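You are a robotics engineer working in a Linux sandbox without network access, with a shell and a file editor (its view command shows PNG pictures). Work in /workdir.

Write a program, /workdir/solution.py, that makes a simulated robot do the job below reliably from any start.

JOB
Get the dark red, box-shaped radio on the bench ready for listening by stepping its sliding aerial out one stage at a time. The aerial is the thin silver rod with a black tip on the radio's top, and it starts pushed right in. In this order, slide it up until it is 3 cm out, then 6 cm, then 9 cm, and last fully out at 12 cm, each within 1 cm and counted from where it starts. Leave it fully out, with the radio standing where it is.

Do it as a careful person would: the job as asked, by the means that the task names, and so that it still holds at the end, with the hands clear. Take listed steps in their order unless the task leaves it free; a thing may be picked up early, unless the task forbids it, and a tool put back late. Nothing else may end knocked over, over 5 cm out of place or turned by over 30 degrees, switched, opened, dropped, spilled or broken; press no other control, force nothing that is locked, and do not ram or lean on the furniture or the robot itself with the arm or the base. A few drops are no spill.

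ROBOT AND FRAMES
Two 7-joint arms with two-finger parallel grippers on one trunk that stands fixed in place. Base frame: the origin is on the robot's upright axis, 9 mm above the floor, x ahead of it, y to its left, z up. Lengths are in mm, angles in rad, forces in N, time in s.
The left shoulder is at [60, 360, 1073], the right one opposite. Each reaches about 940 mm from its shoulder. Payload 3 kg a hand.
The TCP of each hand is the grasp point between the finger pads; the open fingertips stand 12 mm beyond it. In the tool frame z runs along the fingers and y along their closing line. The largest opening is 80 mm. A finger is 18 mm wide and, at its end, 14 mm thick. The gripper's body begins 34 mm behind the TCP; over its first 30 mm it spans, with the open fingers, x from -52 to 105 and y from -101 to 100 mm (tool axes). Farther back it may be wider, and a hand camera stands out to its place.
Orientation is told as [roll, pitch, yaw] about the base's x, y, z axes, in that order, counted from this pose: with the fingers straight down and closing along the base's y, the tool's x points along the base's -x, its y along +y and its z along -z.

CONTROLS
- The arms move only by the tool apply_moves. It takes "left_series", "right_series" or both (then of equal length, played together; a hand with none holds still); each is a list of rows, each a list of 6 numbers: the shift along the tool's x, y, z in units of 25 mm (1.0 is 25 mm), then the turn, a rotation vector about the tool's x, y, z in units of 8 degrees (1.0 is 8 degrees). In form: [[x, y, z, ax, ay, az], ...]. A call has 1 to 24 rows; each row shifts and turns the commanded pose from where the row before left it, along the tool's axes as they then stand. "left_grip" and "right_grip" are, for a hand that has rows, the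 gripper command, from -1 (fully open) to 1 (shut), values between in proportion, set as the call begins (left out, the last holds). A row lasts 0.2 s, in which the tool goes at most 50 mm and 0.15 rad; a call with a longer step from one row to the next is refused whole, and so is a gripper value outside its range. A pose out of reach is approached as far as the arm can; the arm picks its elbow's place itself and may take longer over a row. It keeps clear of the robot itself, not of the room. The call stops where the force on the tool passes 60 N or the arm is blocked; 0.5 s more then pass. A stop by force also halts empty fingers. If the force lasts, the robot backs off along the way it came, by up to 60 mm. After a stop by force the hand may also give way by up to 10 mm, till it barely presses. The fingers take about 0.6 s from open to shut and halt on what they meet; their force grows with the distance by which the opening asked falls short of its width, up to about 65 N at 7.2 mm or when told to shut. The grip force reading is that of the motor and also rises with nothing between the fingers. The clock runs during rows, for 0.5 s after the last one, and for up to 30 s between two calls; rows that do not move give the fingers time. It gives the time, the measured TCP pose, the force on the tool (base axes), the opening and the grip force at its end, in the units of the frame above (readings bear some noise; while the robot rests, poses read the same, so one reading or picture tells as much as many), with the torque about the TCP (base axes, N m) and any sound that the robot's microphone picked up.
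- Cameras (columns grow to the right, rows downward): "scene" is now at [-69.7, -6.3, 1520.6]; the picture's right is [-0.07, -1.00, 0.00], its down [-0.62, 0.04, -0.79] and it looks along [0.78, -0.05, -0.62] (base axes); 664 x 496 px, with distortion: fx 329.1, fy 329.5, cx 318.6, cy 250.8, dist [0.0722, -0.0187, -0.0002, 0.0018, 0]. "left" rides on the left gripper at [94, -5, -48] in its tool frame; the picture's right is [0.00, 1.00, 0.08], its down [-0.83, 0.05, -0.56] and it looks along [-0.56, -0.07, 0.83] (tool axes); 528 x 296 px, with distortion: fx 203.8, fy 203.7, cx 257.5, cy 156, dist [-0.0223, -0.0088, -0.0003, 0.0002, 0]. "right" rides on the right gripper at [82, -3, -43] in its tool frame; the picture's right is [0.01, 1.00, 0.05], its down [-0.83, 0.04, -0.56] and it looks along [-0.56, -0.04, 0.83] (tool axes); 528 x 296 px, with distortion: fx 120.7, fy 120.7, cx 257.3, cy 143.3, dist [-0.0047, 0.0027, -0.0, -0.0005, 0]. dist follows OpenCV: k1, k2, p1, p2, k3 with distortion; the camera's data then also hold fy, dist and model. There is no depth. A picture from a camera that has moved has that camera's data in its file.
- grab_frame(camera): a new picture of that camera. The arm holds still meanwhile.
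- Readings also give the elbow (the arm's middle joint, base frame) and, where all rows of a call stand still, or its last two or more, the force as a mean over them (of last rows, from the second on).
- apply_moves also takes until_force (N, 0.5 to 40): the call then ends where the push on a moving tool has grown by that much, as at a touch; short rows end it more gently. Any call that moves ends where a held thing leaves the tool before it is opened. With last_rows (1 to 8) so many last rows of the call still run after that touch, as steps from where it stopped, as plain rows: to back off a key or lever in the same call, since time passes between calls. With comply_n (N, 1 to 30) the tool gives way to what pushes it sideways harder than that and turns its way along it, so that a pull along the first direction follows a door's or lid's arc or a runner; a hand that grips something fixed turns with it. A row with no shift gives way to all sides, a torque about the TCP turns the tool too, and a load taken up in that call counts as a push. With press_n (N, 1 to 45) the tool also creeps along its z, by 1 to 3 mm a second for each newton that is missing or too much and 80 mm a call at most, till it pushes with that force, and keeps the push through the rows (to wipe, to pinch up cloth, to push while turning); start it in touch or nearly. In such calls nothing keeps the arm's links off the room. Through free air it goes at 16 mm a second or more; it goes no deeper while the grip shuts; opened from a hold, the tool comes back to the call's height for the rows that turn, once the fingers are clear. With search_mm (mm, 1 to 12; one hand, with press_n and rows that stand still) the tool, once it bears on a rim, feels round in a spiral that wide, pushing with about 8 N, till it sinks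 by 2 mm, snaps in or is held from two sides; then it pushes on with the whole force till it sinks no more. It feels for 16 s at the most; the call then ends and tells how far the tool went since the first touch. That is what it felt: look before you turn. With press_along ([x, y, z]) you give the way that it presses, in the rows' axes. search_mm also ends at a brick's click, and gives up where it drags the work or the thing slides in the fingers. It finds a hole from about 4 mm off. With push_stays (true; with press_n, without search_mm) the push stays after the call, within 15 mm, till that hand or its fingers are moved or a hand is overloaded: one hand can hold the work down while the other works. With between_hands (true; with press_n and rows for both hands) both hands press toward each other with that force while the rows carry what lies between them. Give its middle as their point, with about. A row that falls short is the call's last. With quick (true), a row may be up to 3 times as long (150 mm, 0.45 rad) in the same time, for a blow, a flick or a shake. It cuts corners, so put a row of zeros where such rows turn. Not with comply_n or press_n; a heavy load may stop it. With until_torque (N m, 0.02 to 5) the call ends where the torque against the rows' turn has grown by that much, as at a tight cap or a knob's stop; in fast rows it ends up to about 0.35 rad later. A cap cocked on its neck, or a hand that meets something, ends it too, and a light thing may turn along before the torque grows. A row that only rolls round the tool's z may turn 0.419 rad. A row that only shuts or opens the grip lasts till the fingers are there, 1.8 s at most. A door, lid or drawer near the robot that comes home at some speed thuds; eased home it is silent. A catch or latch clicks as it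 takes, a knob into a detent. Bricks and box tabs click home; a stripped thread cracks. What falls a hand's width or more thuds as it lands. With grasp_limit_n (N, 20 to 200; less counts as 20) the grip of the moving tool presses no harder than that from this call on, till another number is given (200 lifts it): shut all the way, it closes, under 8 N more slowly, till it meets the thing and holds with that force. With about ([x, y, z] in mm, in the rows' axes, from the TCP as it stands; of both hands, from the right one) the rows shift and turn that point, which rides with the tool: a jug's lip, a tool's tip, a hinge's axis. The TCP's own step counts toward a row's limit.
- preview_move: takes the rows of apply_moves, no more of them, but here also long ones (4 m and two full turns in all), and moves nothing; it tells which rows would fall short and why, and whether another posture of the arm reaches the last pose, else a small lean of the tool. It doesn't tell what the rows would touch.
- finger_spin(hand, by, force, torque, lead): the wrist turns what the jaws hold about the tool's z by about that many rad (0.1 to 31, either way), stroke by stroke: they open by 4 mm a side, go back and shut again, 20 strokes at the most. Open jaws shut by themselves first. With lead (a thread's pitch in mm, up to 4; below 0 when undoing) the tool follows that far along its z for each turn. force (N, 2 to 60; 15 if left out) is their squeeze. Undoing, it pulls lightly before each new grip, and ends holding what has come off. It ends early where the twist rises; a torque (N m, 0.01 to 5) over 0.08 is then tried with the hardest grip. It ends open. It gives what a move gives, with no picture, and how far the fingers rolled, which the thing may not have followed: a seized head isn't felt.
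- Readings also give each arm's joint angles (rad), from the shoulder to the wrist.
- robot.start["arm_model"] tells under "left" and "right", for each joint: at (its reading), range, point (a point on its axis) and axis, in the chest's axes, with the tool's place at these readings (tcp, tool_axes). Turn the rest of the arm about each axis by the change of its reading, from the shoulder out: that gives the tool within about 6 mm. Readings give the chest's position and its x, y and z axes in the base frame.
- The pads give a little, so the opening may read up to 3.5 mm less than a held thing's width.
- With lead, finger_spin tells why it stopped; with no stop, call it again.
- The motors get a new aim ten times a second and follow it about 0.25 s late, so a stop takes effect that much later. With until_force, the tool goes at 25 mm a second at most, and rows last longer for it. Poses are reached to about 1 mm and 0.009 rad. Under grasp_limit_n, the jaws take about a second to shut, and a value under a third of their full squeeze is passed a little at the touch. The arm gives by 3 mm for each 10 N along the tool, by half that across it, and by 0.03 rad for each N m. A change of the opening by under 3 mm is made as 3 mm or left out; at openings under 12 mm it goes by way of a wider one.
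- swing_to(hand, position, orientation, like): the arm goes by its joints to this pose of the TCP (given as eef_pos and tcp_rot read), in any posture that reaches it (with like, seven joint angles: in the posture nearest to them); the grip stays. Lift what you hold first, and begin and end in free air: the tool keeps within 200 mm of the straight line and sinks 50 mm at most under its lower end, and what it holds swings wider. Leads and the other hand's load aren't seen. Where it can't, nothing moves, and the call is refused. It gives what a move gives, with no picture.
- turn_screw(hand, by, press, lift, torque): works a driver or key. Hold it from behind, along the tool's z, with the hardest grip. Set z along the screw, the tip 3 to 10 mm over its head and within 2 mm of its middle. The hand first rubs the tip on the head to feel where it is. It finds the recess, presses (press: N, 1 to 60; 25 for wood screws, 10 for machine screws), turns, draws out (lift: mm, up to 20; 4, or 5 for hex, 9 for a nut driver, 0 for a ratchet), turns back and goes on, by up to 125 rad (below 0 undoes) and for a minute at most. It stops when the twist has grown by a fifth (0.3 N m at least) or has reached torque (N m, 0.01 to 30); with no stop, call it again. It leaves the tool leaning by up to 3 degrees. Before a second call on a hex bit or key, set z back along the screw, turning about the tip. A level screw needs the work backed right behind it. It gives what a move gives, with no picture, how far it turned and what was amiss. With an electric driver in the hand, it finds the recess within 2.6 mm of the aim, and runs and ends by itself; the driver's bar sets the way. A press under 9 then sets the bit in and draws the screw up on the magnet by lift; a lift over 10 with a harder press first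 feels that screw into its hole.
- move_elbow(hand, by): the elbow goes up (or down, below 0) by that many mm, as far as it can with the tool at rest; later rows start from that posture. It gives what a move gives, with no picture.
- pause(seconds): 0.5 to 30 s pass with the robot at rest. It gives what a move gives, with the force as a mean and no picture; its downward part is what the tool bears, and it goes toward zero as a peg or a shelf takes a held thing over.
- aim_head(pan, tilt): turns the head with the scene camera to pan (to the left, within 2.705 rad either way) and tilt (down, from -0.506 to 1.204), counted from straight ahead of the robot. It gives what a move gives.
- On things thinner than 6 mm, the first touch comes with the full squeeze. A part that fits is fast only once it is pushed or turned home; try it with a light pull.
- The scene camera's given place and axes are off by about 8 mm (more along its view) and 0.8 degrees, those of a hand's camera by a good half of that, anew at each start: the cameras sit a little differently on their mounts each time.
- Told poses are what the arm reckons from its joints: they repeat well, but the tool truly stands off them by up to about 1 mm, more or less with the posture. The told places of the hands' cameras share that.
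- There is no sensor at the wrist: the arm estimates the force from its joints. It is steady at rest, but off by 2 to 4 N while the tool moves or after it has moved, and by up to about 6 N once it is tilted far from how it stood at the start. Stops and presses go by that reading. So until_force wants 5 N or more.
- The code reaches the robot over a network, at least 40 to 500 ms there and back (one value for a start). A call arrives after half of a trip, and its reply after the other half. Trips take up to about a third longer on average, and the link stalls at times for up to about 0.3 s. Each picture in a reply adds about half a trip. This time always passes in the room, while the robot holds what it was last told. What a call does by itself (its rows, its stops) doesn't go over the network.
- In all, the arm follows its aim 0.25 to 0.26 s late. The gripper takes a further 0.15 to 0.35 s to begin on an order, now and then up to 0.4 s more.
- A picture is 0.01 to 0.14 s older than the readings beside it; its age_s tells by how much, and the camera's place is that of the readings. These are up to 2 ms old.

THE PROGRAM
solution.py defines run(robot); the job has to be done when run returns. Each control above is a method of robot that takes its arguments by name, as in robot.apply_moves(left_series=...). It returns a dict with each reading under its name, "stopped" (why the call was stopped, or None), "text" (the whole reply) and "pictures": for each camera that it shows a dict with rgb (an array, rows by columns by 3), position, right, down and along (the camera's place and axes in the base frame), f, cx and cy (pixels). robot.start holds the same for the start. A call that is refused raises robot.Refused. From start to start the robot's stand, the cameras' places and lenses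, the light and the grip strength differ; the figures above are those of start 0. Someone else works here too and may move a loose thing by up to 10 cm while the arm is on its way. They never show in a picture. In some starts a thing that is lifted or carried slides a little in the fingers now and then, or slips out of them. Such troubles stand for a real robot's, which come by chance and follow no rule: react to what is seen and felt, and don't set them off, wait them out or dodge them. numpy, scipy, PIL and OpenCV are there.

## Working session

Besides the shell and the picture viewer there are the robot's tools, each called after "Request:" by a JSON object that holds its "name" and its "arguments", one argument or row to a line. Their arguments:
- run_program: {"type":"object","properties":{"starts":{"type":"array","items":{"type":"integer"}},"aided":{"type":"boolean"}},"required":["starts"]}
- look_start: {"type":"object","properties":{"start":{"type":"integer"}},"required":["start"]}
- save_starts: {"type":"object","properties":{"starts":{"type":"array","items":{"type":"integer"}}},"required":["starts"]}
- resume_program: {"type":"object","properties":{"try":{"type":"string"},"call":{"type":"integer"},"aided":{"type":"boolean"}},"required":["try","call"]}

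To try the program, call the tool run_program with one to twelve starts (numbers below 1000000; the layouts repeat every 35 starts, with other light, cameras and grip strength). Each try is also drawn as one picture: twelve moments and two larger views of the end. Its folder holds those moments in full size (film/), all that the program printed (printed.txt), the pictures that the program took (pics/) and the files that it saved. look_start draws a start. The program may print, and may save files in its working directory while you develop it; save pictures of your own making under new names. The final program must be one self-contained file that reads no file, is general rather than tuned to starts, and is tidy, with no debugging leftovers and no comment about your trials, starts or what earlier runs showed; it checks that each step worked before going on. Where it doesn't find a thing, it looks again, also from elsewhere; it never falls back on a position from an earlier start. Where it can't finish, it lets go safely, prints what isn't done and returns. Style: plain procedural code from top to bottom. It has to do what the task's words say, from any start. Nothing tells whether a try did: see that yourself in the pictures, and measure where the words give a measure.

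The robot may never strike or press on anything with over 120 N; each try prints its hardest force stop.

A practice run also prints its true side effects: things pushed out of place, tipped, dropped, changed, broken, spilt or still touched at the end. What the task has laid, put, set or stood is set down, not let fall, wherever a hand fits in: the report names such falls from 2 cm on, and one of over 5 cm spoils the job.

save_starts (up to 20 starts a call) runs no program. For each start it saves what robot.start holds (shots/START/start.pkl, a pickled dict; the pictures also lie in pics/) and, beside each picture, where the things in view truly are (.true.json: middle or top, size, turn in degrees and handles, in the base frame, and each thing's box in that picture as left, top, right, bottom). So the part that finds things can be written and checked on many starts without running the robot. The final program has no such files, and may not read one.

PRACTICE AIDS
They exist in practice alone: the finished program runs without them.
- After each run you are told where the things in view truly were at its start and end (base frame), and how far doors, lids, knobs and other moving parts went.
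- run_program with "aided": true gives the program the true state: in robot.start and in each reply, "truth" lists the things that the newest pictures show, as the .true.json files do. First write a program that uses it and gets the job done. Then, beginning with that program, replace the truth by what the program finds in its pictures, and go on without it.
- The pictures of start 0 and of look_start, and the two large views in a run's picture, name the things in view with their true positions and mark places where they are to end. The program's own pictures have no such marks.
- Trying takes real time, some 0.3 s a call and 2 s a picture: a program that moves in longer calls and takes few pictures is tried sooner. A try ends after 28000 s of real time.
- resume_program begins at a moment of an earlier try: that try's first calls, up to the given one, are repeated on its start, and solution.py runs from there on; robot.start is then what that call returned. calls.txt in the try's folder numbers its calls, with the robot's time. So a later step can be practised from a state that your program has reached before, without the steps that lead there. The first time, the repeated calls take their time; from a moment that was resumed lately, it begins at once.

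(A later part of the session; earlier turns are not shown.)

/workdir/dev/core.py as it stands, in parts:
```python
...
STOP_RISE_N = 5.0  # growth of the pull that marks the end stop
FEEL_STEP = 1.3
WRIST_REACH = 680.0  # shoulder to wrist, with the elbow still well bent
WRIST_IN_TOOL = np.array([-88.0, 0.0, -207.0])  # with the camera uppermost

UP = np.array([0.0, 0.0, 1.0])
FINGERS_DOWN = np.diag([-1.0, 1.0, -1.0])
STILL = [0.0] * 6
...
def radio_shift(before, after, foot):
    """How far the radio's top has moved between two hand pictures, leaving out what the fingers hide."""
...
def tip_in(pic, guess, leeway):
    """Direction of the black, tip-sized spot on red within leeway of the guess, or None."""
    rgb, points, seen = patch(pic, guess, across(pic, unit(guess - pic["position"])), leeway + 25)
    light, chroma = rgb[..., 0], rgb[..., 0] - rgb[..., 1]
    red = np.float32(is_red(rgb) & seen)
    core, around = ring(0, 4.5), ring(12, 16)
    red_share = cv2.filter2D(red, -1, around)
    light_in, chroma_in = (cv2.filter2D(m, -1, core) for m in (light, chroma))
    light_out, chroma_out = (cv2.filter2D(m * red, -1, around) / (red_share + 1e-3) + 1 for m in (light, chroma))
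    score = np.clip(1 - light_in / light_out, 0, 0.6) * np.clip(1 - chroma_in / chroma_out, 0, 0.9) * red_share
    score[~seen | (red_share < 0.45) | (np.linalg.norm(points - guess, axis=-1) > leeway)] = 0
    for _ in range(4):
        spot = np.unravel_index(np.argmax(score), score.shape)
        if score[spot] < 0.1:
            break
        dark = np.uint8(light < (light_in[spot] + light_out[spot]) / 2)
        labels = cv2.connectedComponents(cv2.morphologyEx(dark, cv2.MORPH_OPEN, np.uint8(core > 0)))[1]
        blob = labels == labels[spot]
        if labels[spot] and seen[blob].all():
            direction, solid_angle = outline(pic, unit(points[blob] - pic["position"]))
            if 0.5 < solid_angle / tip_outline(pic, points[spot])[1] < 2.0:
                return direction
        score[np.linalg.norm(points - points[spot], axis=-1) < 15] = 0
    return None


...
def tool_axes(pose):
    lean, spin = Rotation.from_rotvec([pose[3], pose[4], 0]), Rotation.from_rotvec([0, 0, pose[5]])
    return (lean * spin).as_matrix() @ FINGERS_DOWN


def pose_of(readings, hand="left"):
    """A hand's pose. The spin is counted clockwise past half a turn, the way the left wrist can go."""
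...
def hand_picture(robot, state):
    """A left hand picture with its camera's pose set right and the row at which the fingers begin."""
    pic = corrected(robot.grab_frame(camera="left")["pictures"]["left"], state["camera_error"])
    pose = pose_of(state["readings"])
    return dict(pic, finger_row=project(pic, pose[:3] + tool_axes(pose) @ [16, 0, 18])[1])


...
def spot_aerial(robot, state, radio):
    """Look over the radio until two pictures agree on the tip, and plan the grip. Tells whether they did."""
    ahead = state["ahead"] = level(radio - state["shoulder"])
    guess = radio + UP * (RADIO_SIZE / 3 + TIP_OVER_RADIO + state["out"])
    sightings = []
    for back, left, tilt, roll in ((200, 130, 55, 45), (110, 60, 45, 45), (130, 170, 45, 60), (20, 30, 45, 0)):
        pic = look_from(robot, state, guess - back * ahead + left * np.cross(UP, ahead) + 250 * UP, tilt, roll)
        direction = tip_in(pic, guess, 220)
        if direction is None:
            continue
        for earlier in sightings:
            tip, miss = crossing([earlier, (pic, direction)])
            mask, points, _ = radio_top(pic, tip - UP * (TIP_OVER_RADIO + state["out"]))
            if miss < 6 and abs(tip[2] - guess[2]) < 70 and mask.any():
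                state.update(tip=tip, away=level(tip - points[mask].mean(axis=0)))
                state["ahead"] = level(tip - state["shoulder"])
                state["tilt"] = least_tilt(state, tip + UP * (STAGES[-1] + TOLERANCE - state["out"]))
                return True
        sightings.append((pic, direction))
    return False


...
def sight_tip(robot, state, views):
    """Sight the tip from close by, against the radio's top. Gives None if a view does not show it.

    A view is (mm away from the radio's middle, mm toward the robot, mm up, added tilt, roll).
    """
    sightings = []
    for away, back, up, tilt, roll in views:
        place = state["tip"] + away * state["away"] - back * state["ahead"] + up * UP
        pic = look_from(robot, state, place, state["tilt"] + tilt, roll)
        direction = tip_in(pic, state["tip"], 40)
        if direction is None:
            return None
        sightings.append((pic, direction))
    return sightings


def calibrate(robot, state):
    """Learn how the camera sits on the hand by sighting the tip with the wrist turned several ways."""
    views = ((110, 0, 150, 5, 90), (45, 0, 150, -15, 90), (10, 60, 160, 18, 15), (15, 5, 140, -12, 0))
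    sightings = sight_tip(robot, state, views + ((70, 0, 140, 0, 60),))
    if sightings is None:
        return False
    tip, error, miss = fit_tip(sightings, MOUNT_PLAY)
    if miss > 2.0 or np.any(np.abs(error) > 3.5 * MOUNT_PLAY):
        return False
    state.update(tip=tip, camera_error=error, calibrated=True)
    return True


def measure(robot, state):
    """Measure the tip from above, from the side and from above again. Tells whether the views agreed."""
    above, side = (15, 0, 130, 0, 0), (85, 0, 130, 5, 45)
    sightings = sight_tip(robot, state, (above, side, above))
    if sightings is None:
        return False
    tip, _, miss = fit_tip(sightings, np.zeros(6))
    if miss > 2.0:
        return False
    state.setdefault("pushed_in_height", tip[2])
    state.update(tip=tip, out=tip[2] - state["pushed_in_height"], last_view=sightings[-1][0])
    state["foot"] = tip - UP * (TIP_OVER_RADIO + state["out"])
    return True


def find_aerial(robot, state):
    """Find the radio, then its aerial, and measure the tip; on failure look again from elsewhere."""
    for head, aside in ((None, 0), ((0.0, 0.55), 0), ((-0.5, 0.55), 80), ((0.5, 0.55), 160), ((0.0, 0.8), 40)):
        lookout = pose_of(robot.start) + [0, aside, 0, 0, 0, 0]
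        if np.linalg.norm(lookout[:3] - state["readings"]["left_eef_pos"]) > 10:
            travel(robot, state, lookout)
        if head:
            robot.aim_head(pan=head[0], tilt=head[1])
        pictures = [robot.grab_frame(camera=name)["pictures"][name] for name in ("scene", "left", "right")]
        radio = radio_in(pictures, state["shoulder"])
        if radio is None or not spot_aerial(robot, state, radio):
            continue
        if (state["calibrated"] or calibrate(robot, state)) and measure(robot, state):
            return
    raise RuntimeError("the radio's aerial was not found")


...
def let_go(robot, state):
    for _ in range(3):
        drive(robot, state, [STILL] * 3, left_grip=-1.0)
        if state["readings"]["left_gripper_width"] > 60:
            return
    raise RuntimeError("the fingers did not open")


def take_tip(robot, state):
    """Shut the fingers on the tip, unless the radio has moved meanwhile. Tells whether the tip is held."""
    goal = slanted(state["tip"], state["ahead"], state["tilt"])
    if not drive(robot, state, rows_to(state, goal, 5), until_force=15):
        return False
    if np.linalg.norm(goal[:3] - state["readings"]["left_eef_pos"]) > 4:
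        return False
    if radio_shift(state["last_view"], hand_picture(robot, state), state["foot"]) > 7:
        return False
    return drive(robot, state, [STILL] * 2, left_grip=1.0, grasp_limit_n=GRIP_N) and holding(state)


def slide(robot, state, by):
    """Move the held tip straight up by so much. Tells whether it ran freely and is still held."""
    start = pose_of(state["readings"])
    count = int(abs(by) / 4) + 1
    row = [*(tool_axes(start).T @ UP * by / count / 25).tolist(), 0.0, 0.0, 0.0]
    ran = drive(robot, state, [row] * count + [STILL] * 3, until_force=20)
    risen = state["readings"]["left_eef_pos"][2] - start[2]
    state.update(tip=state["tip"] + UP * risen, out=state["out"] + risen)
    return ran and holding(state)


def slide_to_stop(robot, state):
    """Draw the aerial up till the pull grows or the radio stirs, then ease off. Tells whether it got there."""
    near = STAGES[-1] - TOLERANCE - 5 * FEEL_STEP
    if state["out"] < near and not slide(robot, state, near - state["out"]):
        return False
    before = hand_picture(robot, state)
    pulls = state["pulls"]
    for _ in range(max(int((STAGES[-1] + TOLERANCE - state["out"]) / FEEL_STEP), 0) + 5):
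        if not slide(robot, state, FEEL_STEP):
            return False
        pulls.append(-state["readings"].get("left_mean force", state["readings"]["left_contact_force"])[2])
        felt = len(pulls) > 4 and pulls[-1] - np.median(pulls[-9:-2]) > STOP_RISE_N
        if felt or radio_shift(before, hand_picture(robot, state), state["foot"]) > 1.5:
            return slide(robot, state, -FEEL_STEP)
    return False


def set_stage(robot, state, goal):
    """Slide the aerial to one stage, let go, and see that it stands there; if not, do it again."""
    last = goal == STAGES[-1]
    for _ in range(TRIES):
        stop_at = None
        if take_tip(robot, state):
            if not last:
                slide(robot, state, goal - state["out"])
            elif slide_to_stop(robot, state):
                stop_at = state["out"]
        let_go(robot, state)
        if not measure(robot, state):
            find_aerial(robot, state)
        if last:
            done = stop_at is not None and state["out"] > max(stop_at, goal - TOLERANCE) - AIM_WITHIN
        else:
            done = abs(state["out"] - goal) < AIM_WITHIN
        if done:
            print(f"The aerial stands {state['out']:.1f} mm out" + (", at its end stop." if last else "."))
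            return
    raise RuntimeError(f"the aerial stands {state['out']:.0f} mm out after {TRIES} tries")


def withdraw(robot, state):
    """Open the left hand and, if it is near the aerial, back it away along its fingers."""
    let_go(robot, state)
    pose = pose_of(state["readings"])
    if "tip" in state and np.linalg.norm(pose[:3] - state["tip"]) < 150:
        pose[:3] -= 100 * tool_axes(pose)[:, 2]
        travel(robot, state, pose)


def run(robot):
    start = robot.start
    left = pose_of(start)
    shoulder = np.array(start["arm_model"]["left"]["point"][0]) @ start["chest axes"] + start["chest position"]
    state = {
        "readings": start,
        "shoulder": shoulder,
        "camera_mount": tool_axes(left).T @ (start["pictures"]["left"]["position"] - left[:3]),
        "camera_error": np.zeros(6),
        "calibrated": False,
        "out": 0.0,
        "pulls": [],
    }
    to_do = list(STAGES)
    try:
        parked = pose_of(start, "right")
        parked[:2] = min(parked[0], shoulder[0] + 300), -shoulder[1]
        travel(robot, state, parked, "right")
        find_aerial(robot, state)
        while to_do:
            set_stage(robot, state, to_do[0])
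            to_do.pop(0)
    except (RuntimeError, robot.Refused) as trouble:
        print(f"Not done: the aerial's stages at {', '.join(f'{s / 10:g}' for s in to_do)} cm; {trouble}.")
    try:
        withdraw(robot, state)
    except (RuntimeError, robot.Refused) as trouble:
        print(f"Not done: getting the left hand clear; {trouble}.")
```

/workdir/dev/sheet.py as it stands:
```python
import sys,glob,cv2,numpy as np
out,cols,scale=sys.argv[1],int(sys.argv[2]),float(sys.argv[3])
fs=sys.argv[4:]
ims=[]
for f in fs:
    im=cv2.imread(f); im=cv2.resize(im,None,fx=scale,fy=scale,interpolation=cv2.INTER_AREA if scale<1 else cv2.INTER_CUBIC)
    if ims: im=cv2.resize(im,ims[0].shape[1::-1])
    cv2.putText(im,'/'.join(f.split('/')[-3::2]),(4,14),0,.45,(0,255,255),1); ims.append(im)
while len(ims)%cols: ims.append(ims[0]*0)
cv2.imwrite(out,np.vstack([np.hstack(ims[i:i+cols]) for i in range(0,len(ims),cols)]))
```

```bash
cd /workdir; cat > dev/summ.py <<'E'
import sys,re,numpy as np
np.set_printoptions(precision=2,suppress=True,linewidth=200)
for d in sys.argv[1:]:
    L=open(d+'/log.txt').read().split('\n')
    print('==',d)
    q=np.array([eval(re.search(r' q (\[.*?\])',l)[1]) for l in L if l.startswith('  mv')])
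    print('  q5',q[:,4].min(),q[:,4].max(),'q6min',q[:,5].min(),'q7min',q[:,6].min(),'miss',[round(float(re.search(r'float64\((.*?)\)',l)[1]),2) for l in L if l.startswith('fit_tip')])
    print('  ',' | '.join(re.sub(r'\s+',' ',re.sub(r' tilt.*','',l)).replace('measure True err','m').replace(' True err','').replace('out 0.0 true -0.0','') for l in L if l.startswith(('spot','calib','measure'))))
    print('   shifts',[float(l.split()[1]) for l in L if l.startswith('radio_shift')])
    for l in L:
        if l.startswith(('slide_to','tip_in','take_tip False','radio_in None')): print('  ',l)
        if l.startswith('  mv') and (l.split()[2]!='None' or not l.endswith('[]')): print('   !',re.sub(r' q \[.*?\]','',l)[:330])
E
python3 dev/summ.py runs/009*; grep mv runs/009_start0/log.txt | cut -c1-90 | head -32
```

```text
== runs/009_start0
  q5 -0.574 0.49 q6min -0.075 q7min -3.163 miss [0.22, 0.25, 0.35, 0.17, 0.07, 0.1]
   spot_aerial [-2.42 4.98 0.86]  | calibrate [ 0.14 -0.78 -2.08]  | m [ 0. -0.38 -1.16]  | m [ 0.33 -0.89 -2.67] out 28.5 true 29.7 | m [ 0.12 -0.75 -1.37] out 60.8 true 61.3 | m [ 0.73 -0.49 -1.23] out 89.9 true 90.6 | m [ 0.66 -0.61 -1.45] out 113.7 true 114.5
   shifts [4.96, 4.69, 4.54, 4.52, 0.35, 0.31, 0.54, 0.15, 0.11, 0.33, 0.08, 0.23, 0.34, 0.4]
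   slide_to_stop True pulls [5.2, 4.9, 5.3, 5.0, 5.8, 5.7, 5.2, 5.0, 6.2, 7.8, 11.4] out 114.5
== runs/009_start27
  q5 0.009 0.766 q6min -0.089 q7min -3.21 miss [0.32, 0.23, 0.23, 0.38, 0.27, 0.23]
   spot_aerial [ 3.47 1.87 -5.44]  | calibrate [-0.56 -0.7 -2.35]  | m [-0.83 -0.39 -0.78]  | m [-0.71 -1.32 -1.95] out 29.8 true 30.2 | m [-0.6 -0.82 -0.34] out 60.4 true 59.8 | m [-0.46 -1.1 -1.54] out 89.2 true 89.4 | m [-0.51 -0.34 -0.42] out 112.4 true 112.1
   shifts [4.02, 3.47, 3.35, 3.51, 0.29, 0.14, 0.11, 0.16, 0.3, 0.44, 0.27, 0.25]
   slide_to_stop True pulls [3.8, 3.4, 3.2, 3.6, 2.0, 2.6, 2.4, 4.1, 8.6] out 112.5
== runs/009_start4
  q5 -0.12 0.248 q6min -0.148 q7min -3.147 miss [0.29, 0.45, 0.45, 0.25, 0.35, 0.15]
   spot_aerial [ 4.29 -2.35 -11.48]  | calibrate [ 1.27 0.33 -2.44]  | m [ 0.78 0.33 -1.99]  | m [ 0.6 0.06 -2.61] out 29.4 true 29.8 | m [ 0.84 0.11 -1.84] out 60.2 true 60.2 | m [ 0.65 0.39 -2.95] out 90.0 true 90.5 | m [ 1.32 0.11 -1.95] out 127.0 true 127.1
   shifts [1.71, 2.12, 2.14, 2.22, 0.04, 0.11, 0.48, 0.11, 0.13, 0.43, 0.21, 0.5, 0.33, 0.36, 0.64, 0.52, 0.47, 0.58, 0.55, 0.54, 0.7, 0.89]
   slide_to_stop True pulls [2.1, 2.9, 3.8, 3.8, 4.7, 2.4, 3.2, 1.6, 2.2, 0.4, 1.4, 1.4, 2.3, 2.8, 1.7, 2.3, 2.4, 3.6, 8.6] out 127.1
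== runs/009_start71
  q5 -0.024 0.26 q6min 0.075 q7min -3.194 miss [0.28, 0.21, 0.18, 0.12, 0.09, 0.13]
   spot_aerial [ 4.75 1.74 -6.6 ]  | calibrate [ 0.55 -0.77 -1.34]  | m [ 0.83 -0.99 -2.04]  | m [ 0.28 -0.69 -2.04] out 29.0 true 29.4 | m [ 0.39 -0.7 -2.26] out 58.8 true 58.9 | m [ 0.33 -0.62 -1.8 ] out 90.2 true 90.6 | m [ 0.43 -0.95 -2.7 ] out 126.3 true 126.6
   shifts [2.11, 2.75, 2.71, 3.11, 0.3, 0.19, 0.26, 0.24, 0.04, 0.03, 0.38, 0.19, 0.42, 0.39, 0.74, 0.7, 0.46, 0.54, 0.78, 0.89, 0.49, 0.85, 0.9, 0.81]
   slide_to_stop True pulls [3.6, 2.4, 2.8, 2.6, 3.1, 3.3, 3.3, 3.7, 3.8, 4.2, 4.2, 4.1, 3.4, 3.3, 4.1, 4.4, 3.6, 3.7, 3.7, 4.8, 9.9] out 127.5
  mv 2.0 None [585.1, 212.6, 1275.0] F [0.0, -0.3, -1.5] w 79.9 q [0.18, -0.023, 0.093, 1.
  mv 7.9 None [606.1, 77.5, 1196.4] F [-0.7, 0.4, 1.4] w 79.9 q [0.618, -0.161, -0.105, 2.
  mv 8.8 None [607.2, 66.9, 1190.7] F [-2.7, -1.1, 0.6] w 79.9 q [0.77, -0.129, -0.209, 2.
  mv 11.0 None [632.1, -35.5, 1190.7] F [-1.9, 0.4, 1.8] w 79.9 q [0.635, 0.086, -0.033, 1
  mv 13.8 None [634.5, 4.6, 1140.5] F [-0.5, -1.1, 2.1] w 79.9 q [0.651, 0.093, -0.098, 2.
  mv 15.2 None [645.9, -49.6, 1130.9] F [-0.1, 0.7, 2.3] w 79.9 q [0.668, 0.347, -0.065, 1
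  mv 18.5 None [602.3, 26.1, 1086.6] F [0.2, -0.1, 1.8] w 79.9 q [0.609, 0.068, -0.147, 2.
  mv 20.2 None [615.5, 48.8, 1091.2] F [-1.2, -0.8, -0.7] w 79.9 q [0.419, 0.105, 0.093, 1
  mv 22.8 None [614.3, -2.4, 1102.6] F [-2.0, 0.9, 0.6] w 79.9 q [0.518, 0.106, 0.063, 2.0
  mv 25.3 None [638.4, 31.9, 1064.3] F [0.1, 1.0, 0.0] w 79.9 q [0.351, 0.164, 0.166, 2.07
  mv 27.6 None [609.1, 24.5, 1077.8] F [-2.4, 1.3, 1.4] w 79.9 q [0.45, 0.077, 0.094, 2.19
  mv 29.7 None [637.2, 30.8, 1064.8] F [-1.4, 0.7, 1.0] w 79.9 q [0.33, 0.162, 0.188, 2.07
  mv 33.8 None [696.3, -3.4, 1023.9] F [-1.3, -0.5, 2.6] w 79.9 q [0.407, 0.407, 0.119, 1.
  mv 38.4 None [695.7, -4.1, 1023.7] F [-1.57, -0.73, 2.68] w 14.4 q [0.405, 0.407, 0.12, 
  mv 41.1 None [696.5, -4.3, 1053.6] F [-3.09, -3.1, -4.78] w 14.4 q [0.391, 0.37, 0.138, 
  mv 43.1 None [696.1, -3.6, 1053.6] F [-2.51, -0.12, 1.33] w 79.9 q [0.396, 0.368, 0.133,
  mv 44.2 None [638.5, 32.9, 1094.3] F [-0.3, -0.4, 2.5] w 79.9 q [0.342, 0.124, 0.175, 2.
  mv 46.4 None [607.8, 23.9, 1109.1] F [-1.0, 0.1, 0.6] w 79.9 q [0.405, 0.031, 0.145, 2.1
  mv 48.4 None [638.1, 32.1, 1094.9] F [-1.4, 0.7, 3.6] w 79.9 q [0.332, 0.126, 0.187, 2.0
  mv 52.5 None [697.1, -4.9, 1053.0] F [-1.7, 2.3, 0.4] w 79.9 q [0.365, 0.377, 0.168, 1.7
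  mv 57.3 None [697.0, -4.8, 1053.1] F [-1.64, 2.27, 0.48] w 14.4 q [0.365, 0.375, 0.168, 
  mv 60.1 None [696.7, -4.9, 1084.8] F [-1.31, 1.53, -5.29] w 14.4 q [0.391, 0.339, 0.143,
  mv 62.0 None [696.8, -5.1, 1084.4] F [-0.35, 1.17, 0.73] w 79.9 q [0.389, 0.339, 0.143, 
  mv 63.2 None [637.5, 34.0, 1124.7] F [-0.3, -2.3, 0.7] w 79.9 q [0.347, 0.087, 0.169, 2.
  mv 65.3 None [609.8, 23.5, 1139.4] F [-1.1, 1.4, 1.1] w 79.9 q [0.386, 0.002, 0.164, 2.1
  mv 67.5 None [637.3, 33.4, 1125.4] F [-0.5, -1.1, 3.6] w 79.9 q [0.342, 0.089, 0.176, 2.
  mv 71.6 None [696.4, -4.4, 1085.1] F [0.3, 1.1, 3.6] w 79.9 q [0.365, 0.337, 0.169, 1.77
  mv 76.5 None [696.1, -4.4, 1085.3] F [0.27, 0.96, 3.6] w 14.4 q [0.363, 0.337, 0.171, 1.
  mv 79.3 None [696.1, -4.5, 1114.7] F [-2.14, 1.51, -3.98] w 14.4 q [0.356, 0.311, 0.182,
  mv 81.1 None [696.1, -3.6, 1114.4] F [-1.31, -0.08, 1.5] w 79.5 q [0.354, 0.307, 0.182, 
  mv 82.4 None [637.2, 33.0, 1155.1] F [-0.4, 1.3, 0.9] w 79.5 q [0.316, 0.065, 0.202, 1.9
  mv 84.5 None [609.2, 24.3, 1168.7] F [1.5, -0.4, 3.1] w 79.5 q [0.339, -0.028, 0.209, 2.
```

View /workdir/runs/009_start27/film.png

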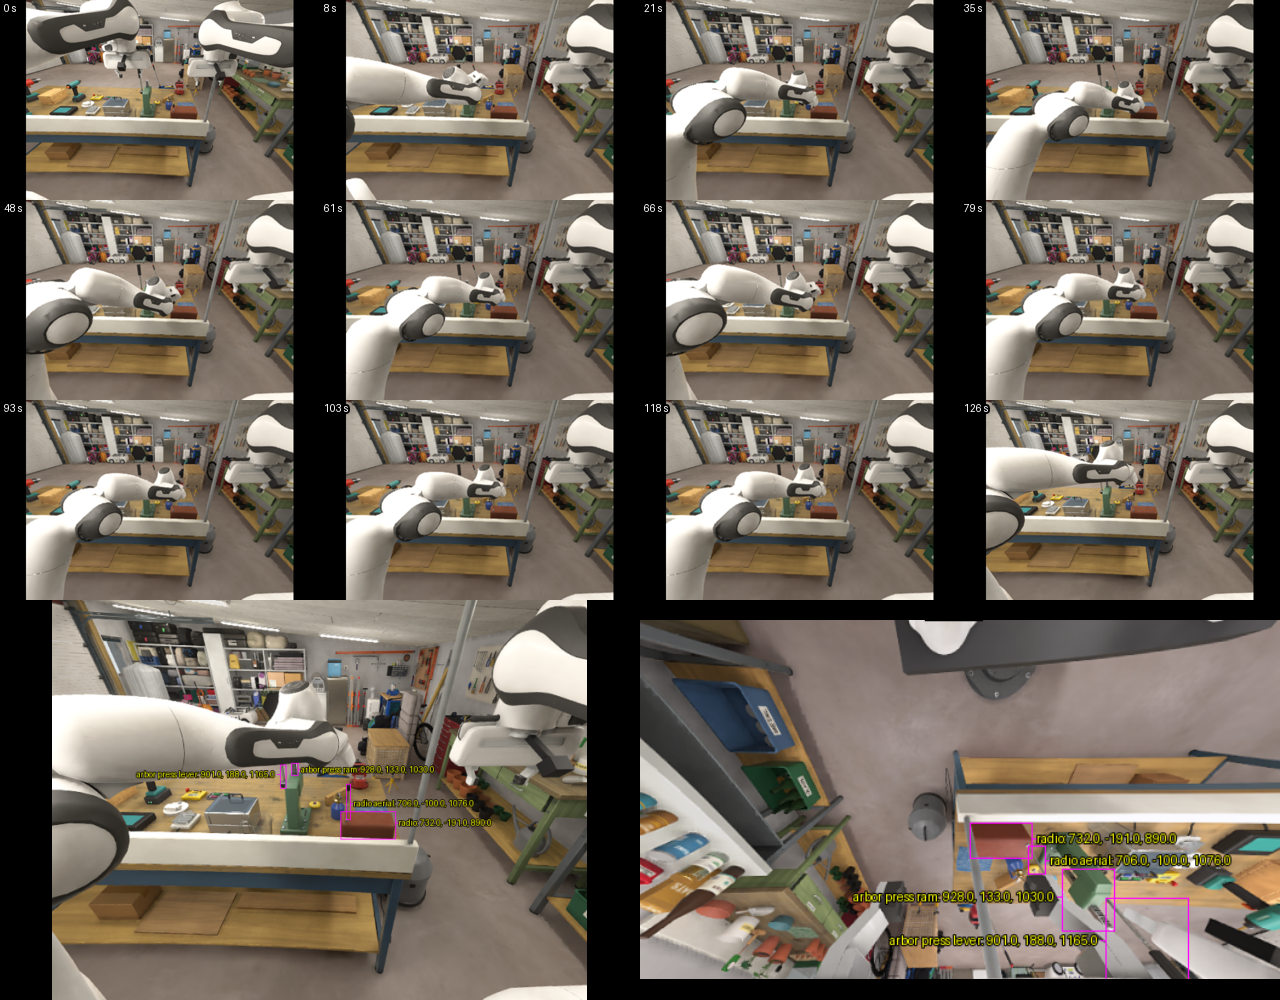

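```bash
cd /workdir; python3 - <<'E'
s=open('dev/core.py').read()
def rep(a,b):
    global s
    assert s.count(a)==1,a
    s=s.replace(a,b)
rep('''    views = ((110, 0, 150, 5, 90), (45, 0, 150, -15, 90), (10, 60, 160, 18, 15), (15, 5, 140, -12, 0))
    sightings = sight_tip(robot, state, views + ((70, 0, 140, 0, 60),))
''','''    state["camera_error"] = np.zeros(6)
    sightings = sight_tip(robot, state, CALIBRATION_VIEWS)
''')
rep("camera_error=error, calibrated=True)","camera_error=error)")
rep('''    above, side = (15, 0, 130, 0, 0), (85, 0, 130, 5, 45)
    sightings = sight_tip(robot, state, (above, side, above))
''','''    sightings = sight_tip(robot, state, (ABOVE_VIEW, SIDE_VIEW, ABOVE_VIEW))
''')
rep('''    """Sight the tip from close by, against the radio's top. Gives None if a view does not show it.

    A view is (mm away from the radio's middle, mm toward the robot, mm up, added tilt, roll).
    """
''','''    """Sight the tip from close by, against the radio's top. Gives None if a view does not show it."""
''')
rep('''UP = np.array([0.0, 0.0, 1.0])
''','''# Camera places over the radio: toward the robot, to the left, tilt and roll in degrees.
OVERVIEWS = ((200, 130, 55, 45), (110, 60, 45, 45), (130, 170, 45, 60), (20, 30, 45, 0))
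# Camera places from the tip: away from the radio's middle, toward the robot, up, added tilt, roll.
ABOVE_VIEW, SIDE_VIEW = (15, 0, 130, 0, 0), (88, 0, 138, 5, 45)
CALIBRATION_VIEWS = ((110, 0, 150, 5, 90), (10, 60, 160, 18, 15), (15, 5, 140, -12, 0),
                     (45, 0, 150, -15, 90), (70, 0, 140, 0, 60))

UP = np.array([0.0, 0.0, 1.0])
''')
rep("in ((200, 130, 55, 45), (110, 60, 45, 45), (130, 170, 45, 60), (20, 30, 45, 0)):","in OVERVIEWS:")
rep('place, state["tilt"] + tilt, roll)','place, min(state["tilt"] + tilt, 70), roll)')
rep('''    state.setdefault("pushed_in_height", tip[2])
''','''    if not state["drawn"]:
        state["pushed_in_height"] = tip[2]
''')
rep('(state["calibrated"] or calibrate','(state["drawn"] or calibrate')
rep('"calibrated": False','"drawn": False')
rep('out=state["out"] + risen)','out=state["out"] + risen, drawn=True)')
rep('state["foot"]) > 7:','state["foot"]) > 12:')
rep("0.5 < solid_angle /","0.4 < solid_angle /")
rep('''    before = hand_picture(robot, state)
    pulls = state["pulls"]
''','''    pictures = [hand_picture(robot, state)]
    pulls = state["pulls"]
''')
rep('''        felt = len(pulls)''','''        pictures = pictures[-5:] + [hand_picture(robot, state)]
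        felt = len(pulls)''')
rep('''radio_shift(before, hand_picture(robot, state), state["foot"]) > 1.5:''','''radio_shift(pictures[0], pictures[-1], state["foot"]) > STIR:''')
rep('''FEEL_STEP = 1.3
''','''STIR = 1.5  # shift of the radio's top that shows it is being lifted
FEEL_STEP = 1.3
''')
rep('''        stop_at = None
        if take_tip(robot, state):
            if not last:
                slide(robot, state, goal - state["out"])
            elif slide_to_stop(robot, state):
                stop_at = state["out"]
        let_go(robot, state)
        if not measure(robot, state):
            find_aerial(robot, state)
''','''        stop_at = None
        taken = take_tip(robot, state)
        if taken and not last:
            slide(robot, state, goal - state["out"])
        elif taken and slide_to_stop(robot, state):
            stop_at = state["out"]
        let_go(robot, state)
        if not (taken and measure(robot, state)):
            withdraw(robot, state)
            find_aerial(robot, state)
''')
w=s[s.index('def withdraw'):s.index('def run(')]
s=s.replace(w,''); rep('def take_tip',w+'def take_tip')
open('dev/core.py','w').write(s)
E
cat > dev/faults.py <<'E'


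_run2 = run
class _Faulty:
    """World shift (stands for a moved radio) and forced finger openings, by start."""
    def __init__(s, r, when, off, slips):
        s.r = r; s.start = r.start; s.Refused = r.Refused; s.n = 0; s.when = when; s.goal = np.array(off, float); s.off = np.zeros(3); s.last = r.start; s.slips = slips; s.k = 0
    def __getattr__(s, n):
        def f(**k):
            if n == 'apply_moves':
                s.n += 1
                if s.n == s.when:
                    v = tool_axes(pose_of(s.last)).T @ -s.goal / 100
                    s.r.apply_moves(left_series=[[*v.tolist(), 0, 0, 0]] * 4); s.off = s.goal; print('SHIFT', s.n, s.goal)
                if k.get('until_force') == 20:
                    s.k += 1
                    if s.k in s.slips:
                        d, regrip = s.slips[s.k]; print('SLIP', s.k, d, regrip)
                        v = tool_axes(pose_of(s.last)).T @ UP * d / 25
                        s.r.apply_moves(left_series=[STILL] * 3, left_grip=0.0)
                        s.r.apply_moves(left_series=[[*v.tolist(), 0, 0, 0]])
                        s.r.apply_moves(left_series=[STILL] * 3, left_grip=1.0)
            r = dict(getattr(s.r, n)(**k))
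            if 'left_eef_pos' in r: s.last = r; r['left_eef_pos'] = (r['left_eef_pos'] + s.off).round(1).tolist()
            r['pictures'] = {c: dict(p, position=p['position'] + s.off) for c, p in r.get('pictures', {}).items()}
            r['truth'] = [dict(t, handles=(np.array(t['handles']) + s.off).tolist()) if t['name'] == 'radio aerial' else t for t in r.get('truth', [])]
            return r
        return f
def run(robot):
    global STOP_RISE_N
    x = [t for t in robot.start['truth'] if t['name'] == 'radio aerial'][0]['centre']
    key = (int(x[0]), int(x[1]))
    when, off, slips, blind = {
        (696, -5): (0, [0, 0, 0], {}, True),
        (761, -82): (0, [0, 0, 0], {}, True),
        (750, -39): (3, [60, 80, 0], {1: (7, 1), 7: (6, 1)}, False),
        (753, -99): (7, [20, -12, 0], {2: (28, 0)}, False),
        (708, -34): (13, [70, 60, 0], {8: (28, 0)}, False),
        (723, -103): (26, [90, -40, 0], {}, False),
        (760, -37): (13, [-15, 22, 0], {}, False),
    }[key]
    if blind: STOP_RISE_N = 99
    _run2(_Faulty(robot, when, off, slips))
E
cat dev/core.py dev/logger.py dev/faults.py > solution.py
```

```text
(no output)
```

Request:
{"name": "run_program", "arguments": {
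  "starts": [0,15,1,2,3,5,6],
  "aided": true
}}

```text
start 0: the program ran to its end; ended at 132 s after 99 calls; force stops 0; side effects: none; picture: runs/010_start0/film.png
truly, at the start (base frame, mm): radio aerial middle [696.0, -5.0, 983.0], slid to -0.0 (shut 0.0, open 115.0); arbor press lever middle [863.0, 309.0, 1190.0], turned to -0.0 degrees (shut 0.0, open 100.0); arbor press ram middle [897.0, 255.0, 1052.0], slid to 0.0 (shut 0.0, open 57.0); radio plug middle [604.0, 73.0, 912.0], turned 92.0 degrees; measuring jug middle [683.0, 401.0, 896.0], turned 102.0 degrees
truly, at the end (base frame, mm): radio aerial middle [692.0, -2.0, 1098.0], slid to 114.5 (shut 0.0, open 115.0); radio plug middle [604.0, 73.0, 912.0], turned 92.0 degrees; arbor press lever middle [863.0, 309.0, 1190.0], turned to -0.0 degrees (shut 0.0, open 100.0); radio middle [729.0, -91.0, 908.0], turned 93.0 degrees; arbor press ram middle [897.0, 255.0, 1052.0], slid to 0.0 (shut 0.0, open 57.0); radio cord middle [631.0, 25.0, 844.0]
truly, parts that move: radio aerial slides from 0 (shut) to 115 (open) mm: -0 at the start, -0 to 114.5 on the way, 114.5 at the end; arbor press lever turns from 0 (shut) to 100 (open) degrees: -0 at the start, -0 to -0 on the way, -0 at the end; arbor press ram slides from 0 (shut) to 57 (open) mm: 0 at the start, 0 to 0 on the way, 0 at the end; skate wheel bearing slides from 0 (shut) to 7 (open) mm: 0 at the start, 0 to 0 on the way, 0 at the end; radio tuning knob turns from 0 (shut) to 270 (open) degrees: 0 at the start, 0 to 0 on the way, 0 at the end; radio volume knob turns from 0 (shut) to 180 (open) degrees: 0 at the start, 0 to 0 on the way, 0 at the end
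The aerial stands 30.6 mm out.
The aerial stands 61.2 mm out.
The aerial stands 89.7 mm out.
The aerial stands 115.6 mm out, at its end stop.

start 15: the program ran to its end; ended at 211 s after 171 calls; force stops 0; side effects: none; picture: runs/010_start15/film.png
truly, at the start (base frame, mm): radio aerial middle [761.0, -82.0, 1081.0], slid to -0.0 (shut 0.0, open 125.0)
truly, at the end (base frame, mm): radio aerial middle [756.0, -71.0, 1206.0], slid to 125.1 (shut 0.0, open 125.0); radio plug middle [673.0, 15.0, 1004.0], turned 85.0 degrees; arbor press lever middle [986.0, 236.0, 1307.0], turned to -0.0 degrees (shut 0.0, open 100.0); radio middle [784.0, -172.0, 999.0], turned 86.0 degrees; radio cord middle [693.0, -36.0, 928.0]; arbor press ram middle [1015.0, 173.0, 1156.0], slid to 0.0 (shut 0.0, open 63.0)
truly, parts that move: radio aerial slides from 0 (shut) to 125 (open) mm: -0 at the start, -0 to 125.2 on the way, 125.1 at the end; arbor press lever turns from 0 (shut) to 100 (open) degrees: -0 at the start, -0 to -0 on the way, -0 at the end; arbor press ram slides from 0 (shut) to 63 (open) mm: 0 at the start, 0 to 0 on the way, 0 at the end
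The aerial stands 29.3 mm out.
The aerial stands 59.6 mm out.
The aerial stands 90.5 mm out.
The aerial stands 126.8 mm out, at its end stop.

start 1: the program ran to its end; ended at 178 s after 140 calls; force stops 0; side effects: none; picture: runs/010_start1/film.png
truly, at the start (base frame, mm): radio aerial middle [750.0, -39.0, 1100.0], slid to -0.0 (shut 0.0, open 127.0)
truly, at the end (base frame, mm): radio aerial middle [750.0, -38.0, 1227.0], slid to 126.6 (shut 0.0, open 127.0); radio plug middle [651.0, 50.0, 1021.0], turned 90.0 degrees; arbor press lever middle [946.0, 303.0, 1328.0], turned to -0.0 degrees (shut 0.0, open 100.0); radio middle [786.0, -138.0, 1017.0], turned 90.0 degrees; radio cord middle [682.0, -4.0, 946.0]; arbor press ram middle [981.0, 242.0, 1175.0], slid to 0.0 (shut 0.0, open 63.0)
truly, parts that move: radio aerial slides from 0 (shut) to 127 (open) mm: -0 at the start, -0 to 126.6 on the way, 126.6 at the end; arbor press lever turns from 0 (shut) to 100 (open) degrees: -0 at the start, -0 to -0 on the way, -0 at the end; arbor press ram slides from 0 (shut) to 63 (open) mm: 0 at the start, 0 to 0 on the way, 0 at the end
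SHIFT 3 [60. 80.  0.]
SLIP 1 7 1
The aerial stands 29.7 mm out.
The aerial stands 59.0 mm out.
The aerial stands 91.4 mm out.
SLIP 7 6 1
The aerial stands 126.7 mm out, at its end stop.

start 2: the program ran to its end; ended at 220 s after 141 calls; force stops 0; side effects: none; picture: runs/010_start2/film.png
truly, at the start (base frame, mm): radio aerial middle [753.0, -99.0, 982.0], slid to -0.0 (shut 0.0, open 113.0)
truly, at the end (base frame, mm): radio aerial middle [748.0, -100.0, 1095.0], slid to 113.1 (shut 0.0, open 113.0); radio plug middle [671.0, -14.0, 911.0], turned 86.0 degrees; arbor press lever middle [948.0, 193.0, 1185.0], turned to -0.0 degrees (shut 0.0, open 100.0); radio middle [777.0, -191.0, 908.0], turned 87.0 degrees; arbor press ram middle [976.0, 137.0, 1049.0], slid to 0.0 (shut 0.0, open 57.0); radio cord middle [692.0, -65.0, 844.0]
truly, parts that move: radio aerial slides from 0 (shut) to 113 (open) mm: -0 at the start, -0 to 113.1 on the way, 113.1 at the end; arbor press lever turns from 0 (shut) to 100 (open) degrees: -0 at the start, -0 to -0 on the way, -0 at the end; arbor press ram slides from 0 (shut) to 57 (open) mm: 0 at the start, 0 to 0 on the way, 0 at the end
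SHIFT 7 [ 20. -12.   0.]
The aerial stands 28.7 mm out.
SLIP 2 28 0
The aerial stands 61.2 mm out.
The aerial stands 90.3 mm out.
The aerial stands 114.8 mm out, at its end stop.

start 3: the program ran to its end; ended at 217 s after 162 calls; force stops 0; side effects: none; picture: runs/010_start3/film.png
truly, at the start (base frame, mm): radio aerial middle [708.0, -34.0, 1100.0], slid to -0.0 (shut 0.0, open 127.0)
truly, at the end (base frame, mm): radio aerial middle [707.0, -34.0, 1226.0], slid to 126.5 (shut 0.0, open 127.0); radio plug middle [612.0, 57.0, 1021.0], turned 89.0 degrees; arbor press lever middle [911.0, 302.0, 1327.0], turned to -0.0 degrees (shut 0.0, open 100.0); radio middle [742.0, -135.0, 1017.0], turned 89.0 degrees
truly, parts that move: radio aerial slides from 0 (shut) to 127 (open) mm: -0 at the start, -0 to 126.5 on the way, 126.5 at the end; arbor press lever turns from 0 (shut) to 100 (open) degrees: -0 at the start, -0 to -0 on the way, -0 at the end; arbor press ram slides from 0 (shut) to 63 (open) mm: 0 at the start, 0 to 0 on the way, 0 at the end
SHIFT 13 [70. 60.  0.]
The aerial stands 29.7 mm out.
The aerial stands 59.6 mm out.
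The aerial stands 90.6 mm out.
SLIP 8 28 0
The aerial stands 126.4 mm out, at its end stop.

start 5: the program ran to its end; ended at 261 s after 186 calls; force stops 0; side effects: none; picture: runs/010_start5/film.png
truly, at the start (base frame, mm): radio aerial middle [723.0, -103.0, 1021.0], slid to -0.0 (shut 0.0, open 117.0)
truly, at the end (base frame, mm): radio aerial middle [720.0, -102.0, 1138.0], slid to 117.1 (shut 0.0, open 117.0); radio plug middle [641.0, -11.0, 948.0], turned 84.0 degrees; radio middle [744.0, -198.0, 944.0], turned 84.0 degrees; arbor press lever middle [938.0, 190.0, 1232.0], turned to -0.0 degrees (shut 0.0, open 100.0); radio cord middle [663.0, -64.0, 879.0]; arbor press ram middle [964.0, 131.0, 1091.0], slid to 0.0 (shut 0.0, open 59.0)
truly, parts that move: radio aerial slides from 0 (shut) to 117 (open) mm: -0 at the start, -0 to 117.1 on the way, 117.1 at the end; arbor press lever turns from 0 (shut) to 100 (open) degrees: -0 at the start, -0 to -0 on the way, -0 at the end; arbor press ram slides from 0 (shut) to 59 (open) mm: 0 at the start, 0 to 0 on the way, 0 at the end
The aerial stands 27.8 mm out.
SHIFT 26 [ 90. -40.   0.]
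The aerial stands 60.2 mm out.
The aerial stands 89.8 mm out.
Not done: the aerial's stages at 12 cm; the radio's aerial was not found.

start 6: the program ran to its end; ended at 189 s after 145 calls; force stops 0; side effects: none; picture: runs/010_start6/film.png
truly, at the start (base frame, mm): radio aerial middle [760.0, -37.0, 1085.0], slid to -0.0 (shut 0.0, open 125.0)
truly, at the end (base frame, mm): radio aerial middle [760.0, -36.0, 1210.0], slid to 125.0 (shut 0.0, open 125.0); radio plug middle [667.0, 57.0, 1008.0], turned 87.0 degrees; arbor press lever middle [972.0, 289.0, 1310.0], turned to -0.0 degrees (shut 0.0, open 100.0); radio middle [790.0, -137.0, 1003.0], turned 86.0 degrees
truly, parts that move: radio aerial slides from 0 (shut) to 125 (open) mm: -0 at the start, -0 to 125 on the way, 125 at the end; arbor press lever turns from 0 (shut) to 100 (open) degrees: -0 at the start, -0 to -0 on the way, -0 at the end; arbor press ram slides from 0 (shut) to 63 (open) mm: 0 at the start, 0 to 0 on the way, 0 at the end; radio tuning knob turns from 0 (shut) to 270 (open) degrees: 0 at the start, 0 to 0 on the way, 0 at the end; radio volume knob turns from 0 (shut) to 180 (open) degrees: 0 at the start, 0 to 0 on the way, 0 at the end
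SHIFT 13 [-15.  22.   0.]
The aerial stands 30.3 mm out.
The aerial stands 60.5 mm out.
The aerial stands 91.0 mm out.
The aerial stands 127.8 mm out, at its end stop.
```

```bash
cd /workdir; python3 dev/summ.py runs/010_start{0,15,2,5} | cut -c1-520 | awk '/^   !/{n++; if(n>8) next} {print}'; python3 dev/sheet.py dev/a.png 4 0.7 $(ls runs/010_start5/pics/*_left.png | tail -n 34 | head -12)
```

```text
== runs/010_start0
  q5 -0.476 0.476 q6min -0.079 q7min -3.159 miss [0.16, 0.18, 0.12, 0.12, 0.23, 0.27]
   spot_aerial [-2.64 4.75 0.53]  | calibrate [ 0.14 -0.72 -2.08]  | m [ 0.28 -0.67 -2.14]  | m [ 0.81 -0.57 -1.51] out 30.6 true 30.5 | m [ 0.77 -0.17 -1.97] out 61.2 true 60.7 | m [ 0.47 -0.35 -2.43] out 89.7 true 89.9 | m [ 0.15 -0.38 -0.53] out 115.6 true 114.5
   shifts [4.38, 4.63, 4.42, 3.82, 0.24, 0.46, 0.44, 0.2, 0.11, 0.69, 0.34, 0.38, 0.68, 0.36, 0.3, 1.31, 2.21]
   slide_to_stop True pulls [3.0, 2.8, 3.0, 2.9, 3.7, 3.3, 3.9, 2.9, 3.8, 6.2, 9.1, 10.9, 10.4] out 117.0
== runs/010_start15
  q5 -0.18 0.264 q6min -0.103 q7min -3.135 miss [0.19, 0.4, 0.28, 0.27, 0.38, 0.42, 0.46, 0.41]
   spot_aerial [ 2.66 -1.42 -10.14]  | calibrate [ 0.04 -1.28 -2.6 ]  | m [-0.24 -0.55 -1.25]  | m [-0.13 -0.72 -0.99] out 29.3 true 29.4 | m [-0.05 -0.63 -1.69] out 59.6 true 60.1 | m [-0.34 -0.59 0.25] out 90.5 true 89.7 | m [ 0.02 0.06 -0.79] out 125.5 true 125.0 | m [-0.75 -0.35 -0.11] out 125.1 true 124.6 | m [-1.1 0.05 0.57] out 126.8 true 125.1
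   shifts [1.99, 1.33, 1.63, 1.59, 0.28, 0.43, 0.26, 0.3, 0.28, 0.32, 0.73, 0.17, 0.23, 0.28, 0.43, 0.67, 0.28, 0.18, 0.15, 0.2, 0.43, 0.35, 0.8, 0.55, 0.43, 0.98, 0.31, 1.29, 1.86, 1.28, 0.07, 0.23, 0.6, 0.79, 1.0, 1.41, 1.9, 0.81, 0.71, 0.49, 0.42, 0.47, 1.74]
   slide_to_stop True pulls [0.3, 0.6, 0.7, 1.3, 1.4, 1.4, 0.8, 1.1, 0.4, 1.2, 1.7, 1.7, 1.6, 1.3, 0.5, 1.1, 1.4, 1.7, 1.9, 2.5, 3.9, 8.5, 11.9, 11.8, 11.9] out 131.0
   slide_to_stop True pulls [0.3, 0.6, 0.7, 1.3, 1.4, 1.4, 0.8, 1.1, 0.4, 1.2, 1.7, 1.7, 1.6, 1.3, 0.5, 1.1, 1.4, 1.7, 1.9, 2.5, 3.9, 8.5, 11.9, 11.8, 11.9, -0.3, 3.5, 6.2, 8.5, 9.7, 11.6, 11.6] out 130.3
   slide_to_stop True pulls [0.3, 0.6, 0.7, 1.3, 1.4, 1.4, 0.8, 1.1, 0.4, 1.2, 1.7, 1.7, 1.6, 1.3, 0.5, 1.1, 1.4, 1.7, 1.9, 2.5, 3.9, 8.5, 11.9, 11.8, 11.9, -0.3, 3.5, 6.2, 8.5, 9.7, 11.6, 11.6, -0.3, 3.2, 6.6, 10.0, 9.9] out 127.8
== runs/010_start2
  q5 -0.239 0.538 q6min -0.23 q7min -3.14 miss [6.11, 0.23, 0.57, 0.61, 0.2, 0.31, 0.47, 0.33, 0.17]
   spot_aerial [ 0.11 -8.7 -12.52]  | calibrate False err [-19.89 3.3 -12.52]  | spot_aerial [ 0.31 -8.01 -13.16]  | calibrate [-0.46 -0.55 -2.55]  | m [-0.48 -0.73 -3.16]  | m [-0.76 -0.46 -2.5 ] out 28.7 true 27.9 | m [-0.07 -0.72 -3.91] out 26.3 true 27.3 | m [-1.14 -0.5 -0.93] out 61.2 true 59.5 | m [-1.11 0.06 -2.37] out 86.8 true 86.1 | m [-0.82 0.53 -0.83] out 90.3 true 88.3 | m [-0.43 0.32 -1.34] out 114.8 true 113.1
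   shifts [2.18, 1.47, 0.93, 1.14, 1.41, 1.39, 0.13, 0.3, 0.29, 0.19, 0.23, 0.16, 0.31, 0.59, 0.44, 0.38]
   slide_to_stop True pulls [4.6, 4.9, 4.5, 5.0, 4.7, 4.4, 4.0, 4.5, 5.4, 8.0, 10.6] out 115.5
== runs/010_start5
  q5 -0.607 0.415 q6min -0.243 q7min -3.15 miss [0.18, 0.48, 0.23, 0.46, 0.31]
   spot_aerial [ 2.86 -5. -0.65]  | calibrate [ 0.33 -0.2 -1.93]  | m [ 0.15 -0.13 -1.57]  | m [ 0.31 -0.48 -1.74] out 27.8 true 27.6 | measure False err [-89.69 39.52 -1.74] out 60.8 true 60.5 | spot_aerial [ 0.9 -1.05 -3.07] out 60.8 true 60.5 | m [-0.1 -0.72 -2.33] out 60.2 true 60.5 | m [-0.19 -0.9 -2.75] out 89.8 true 90.3 | measure False err [ 1.81 -0.9 -0.95] out 117.6 true 117.1 | spot_aerial [ 1.16 -1.32 -2.83] out 117.6 true 117.1 | measure False err [ 1.16 -1.32 -2.83] out 117.6 true 117.1 | spot_aerial 
   shifts [3.89, 3.82, 0.53, 0.73, 0.15, 0.01, 0.2, 0.34, 0.08, 0.24, 0.72, 0.31, 0.36, 0.05, 0.66, 0.37, 0.52]
   tip_in NONE 20
   slide_to_stop True pulls [5.3, 4.5, 4.6, 5.1, 4.1, 4.3, 5.0, 3.6, 4.4, 4.3, 5.1, 7.1, 8.8, 10.8] out 117.6
   tip_in NONE 51
   tip_in NONE 57
   tip_in NONE 63
   tip_in NONE 69
   tip_in NONE 75
   tip_in NONE 81
```

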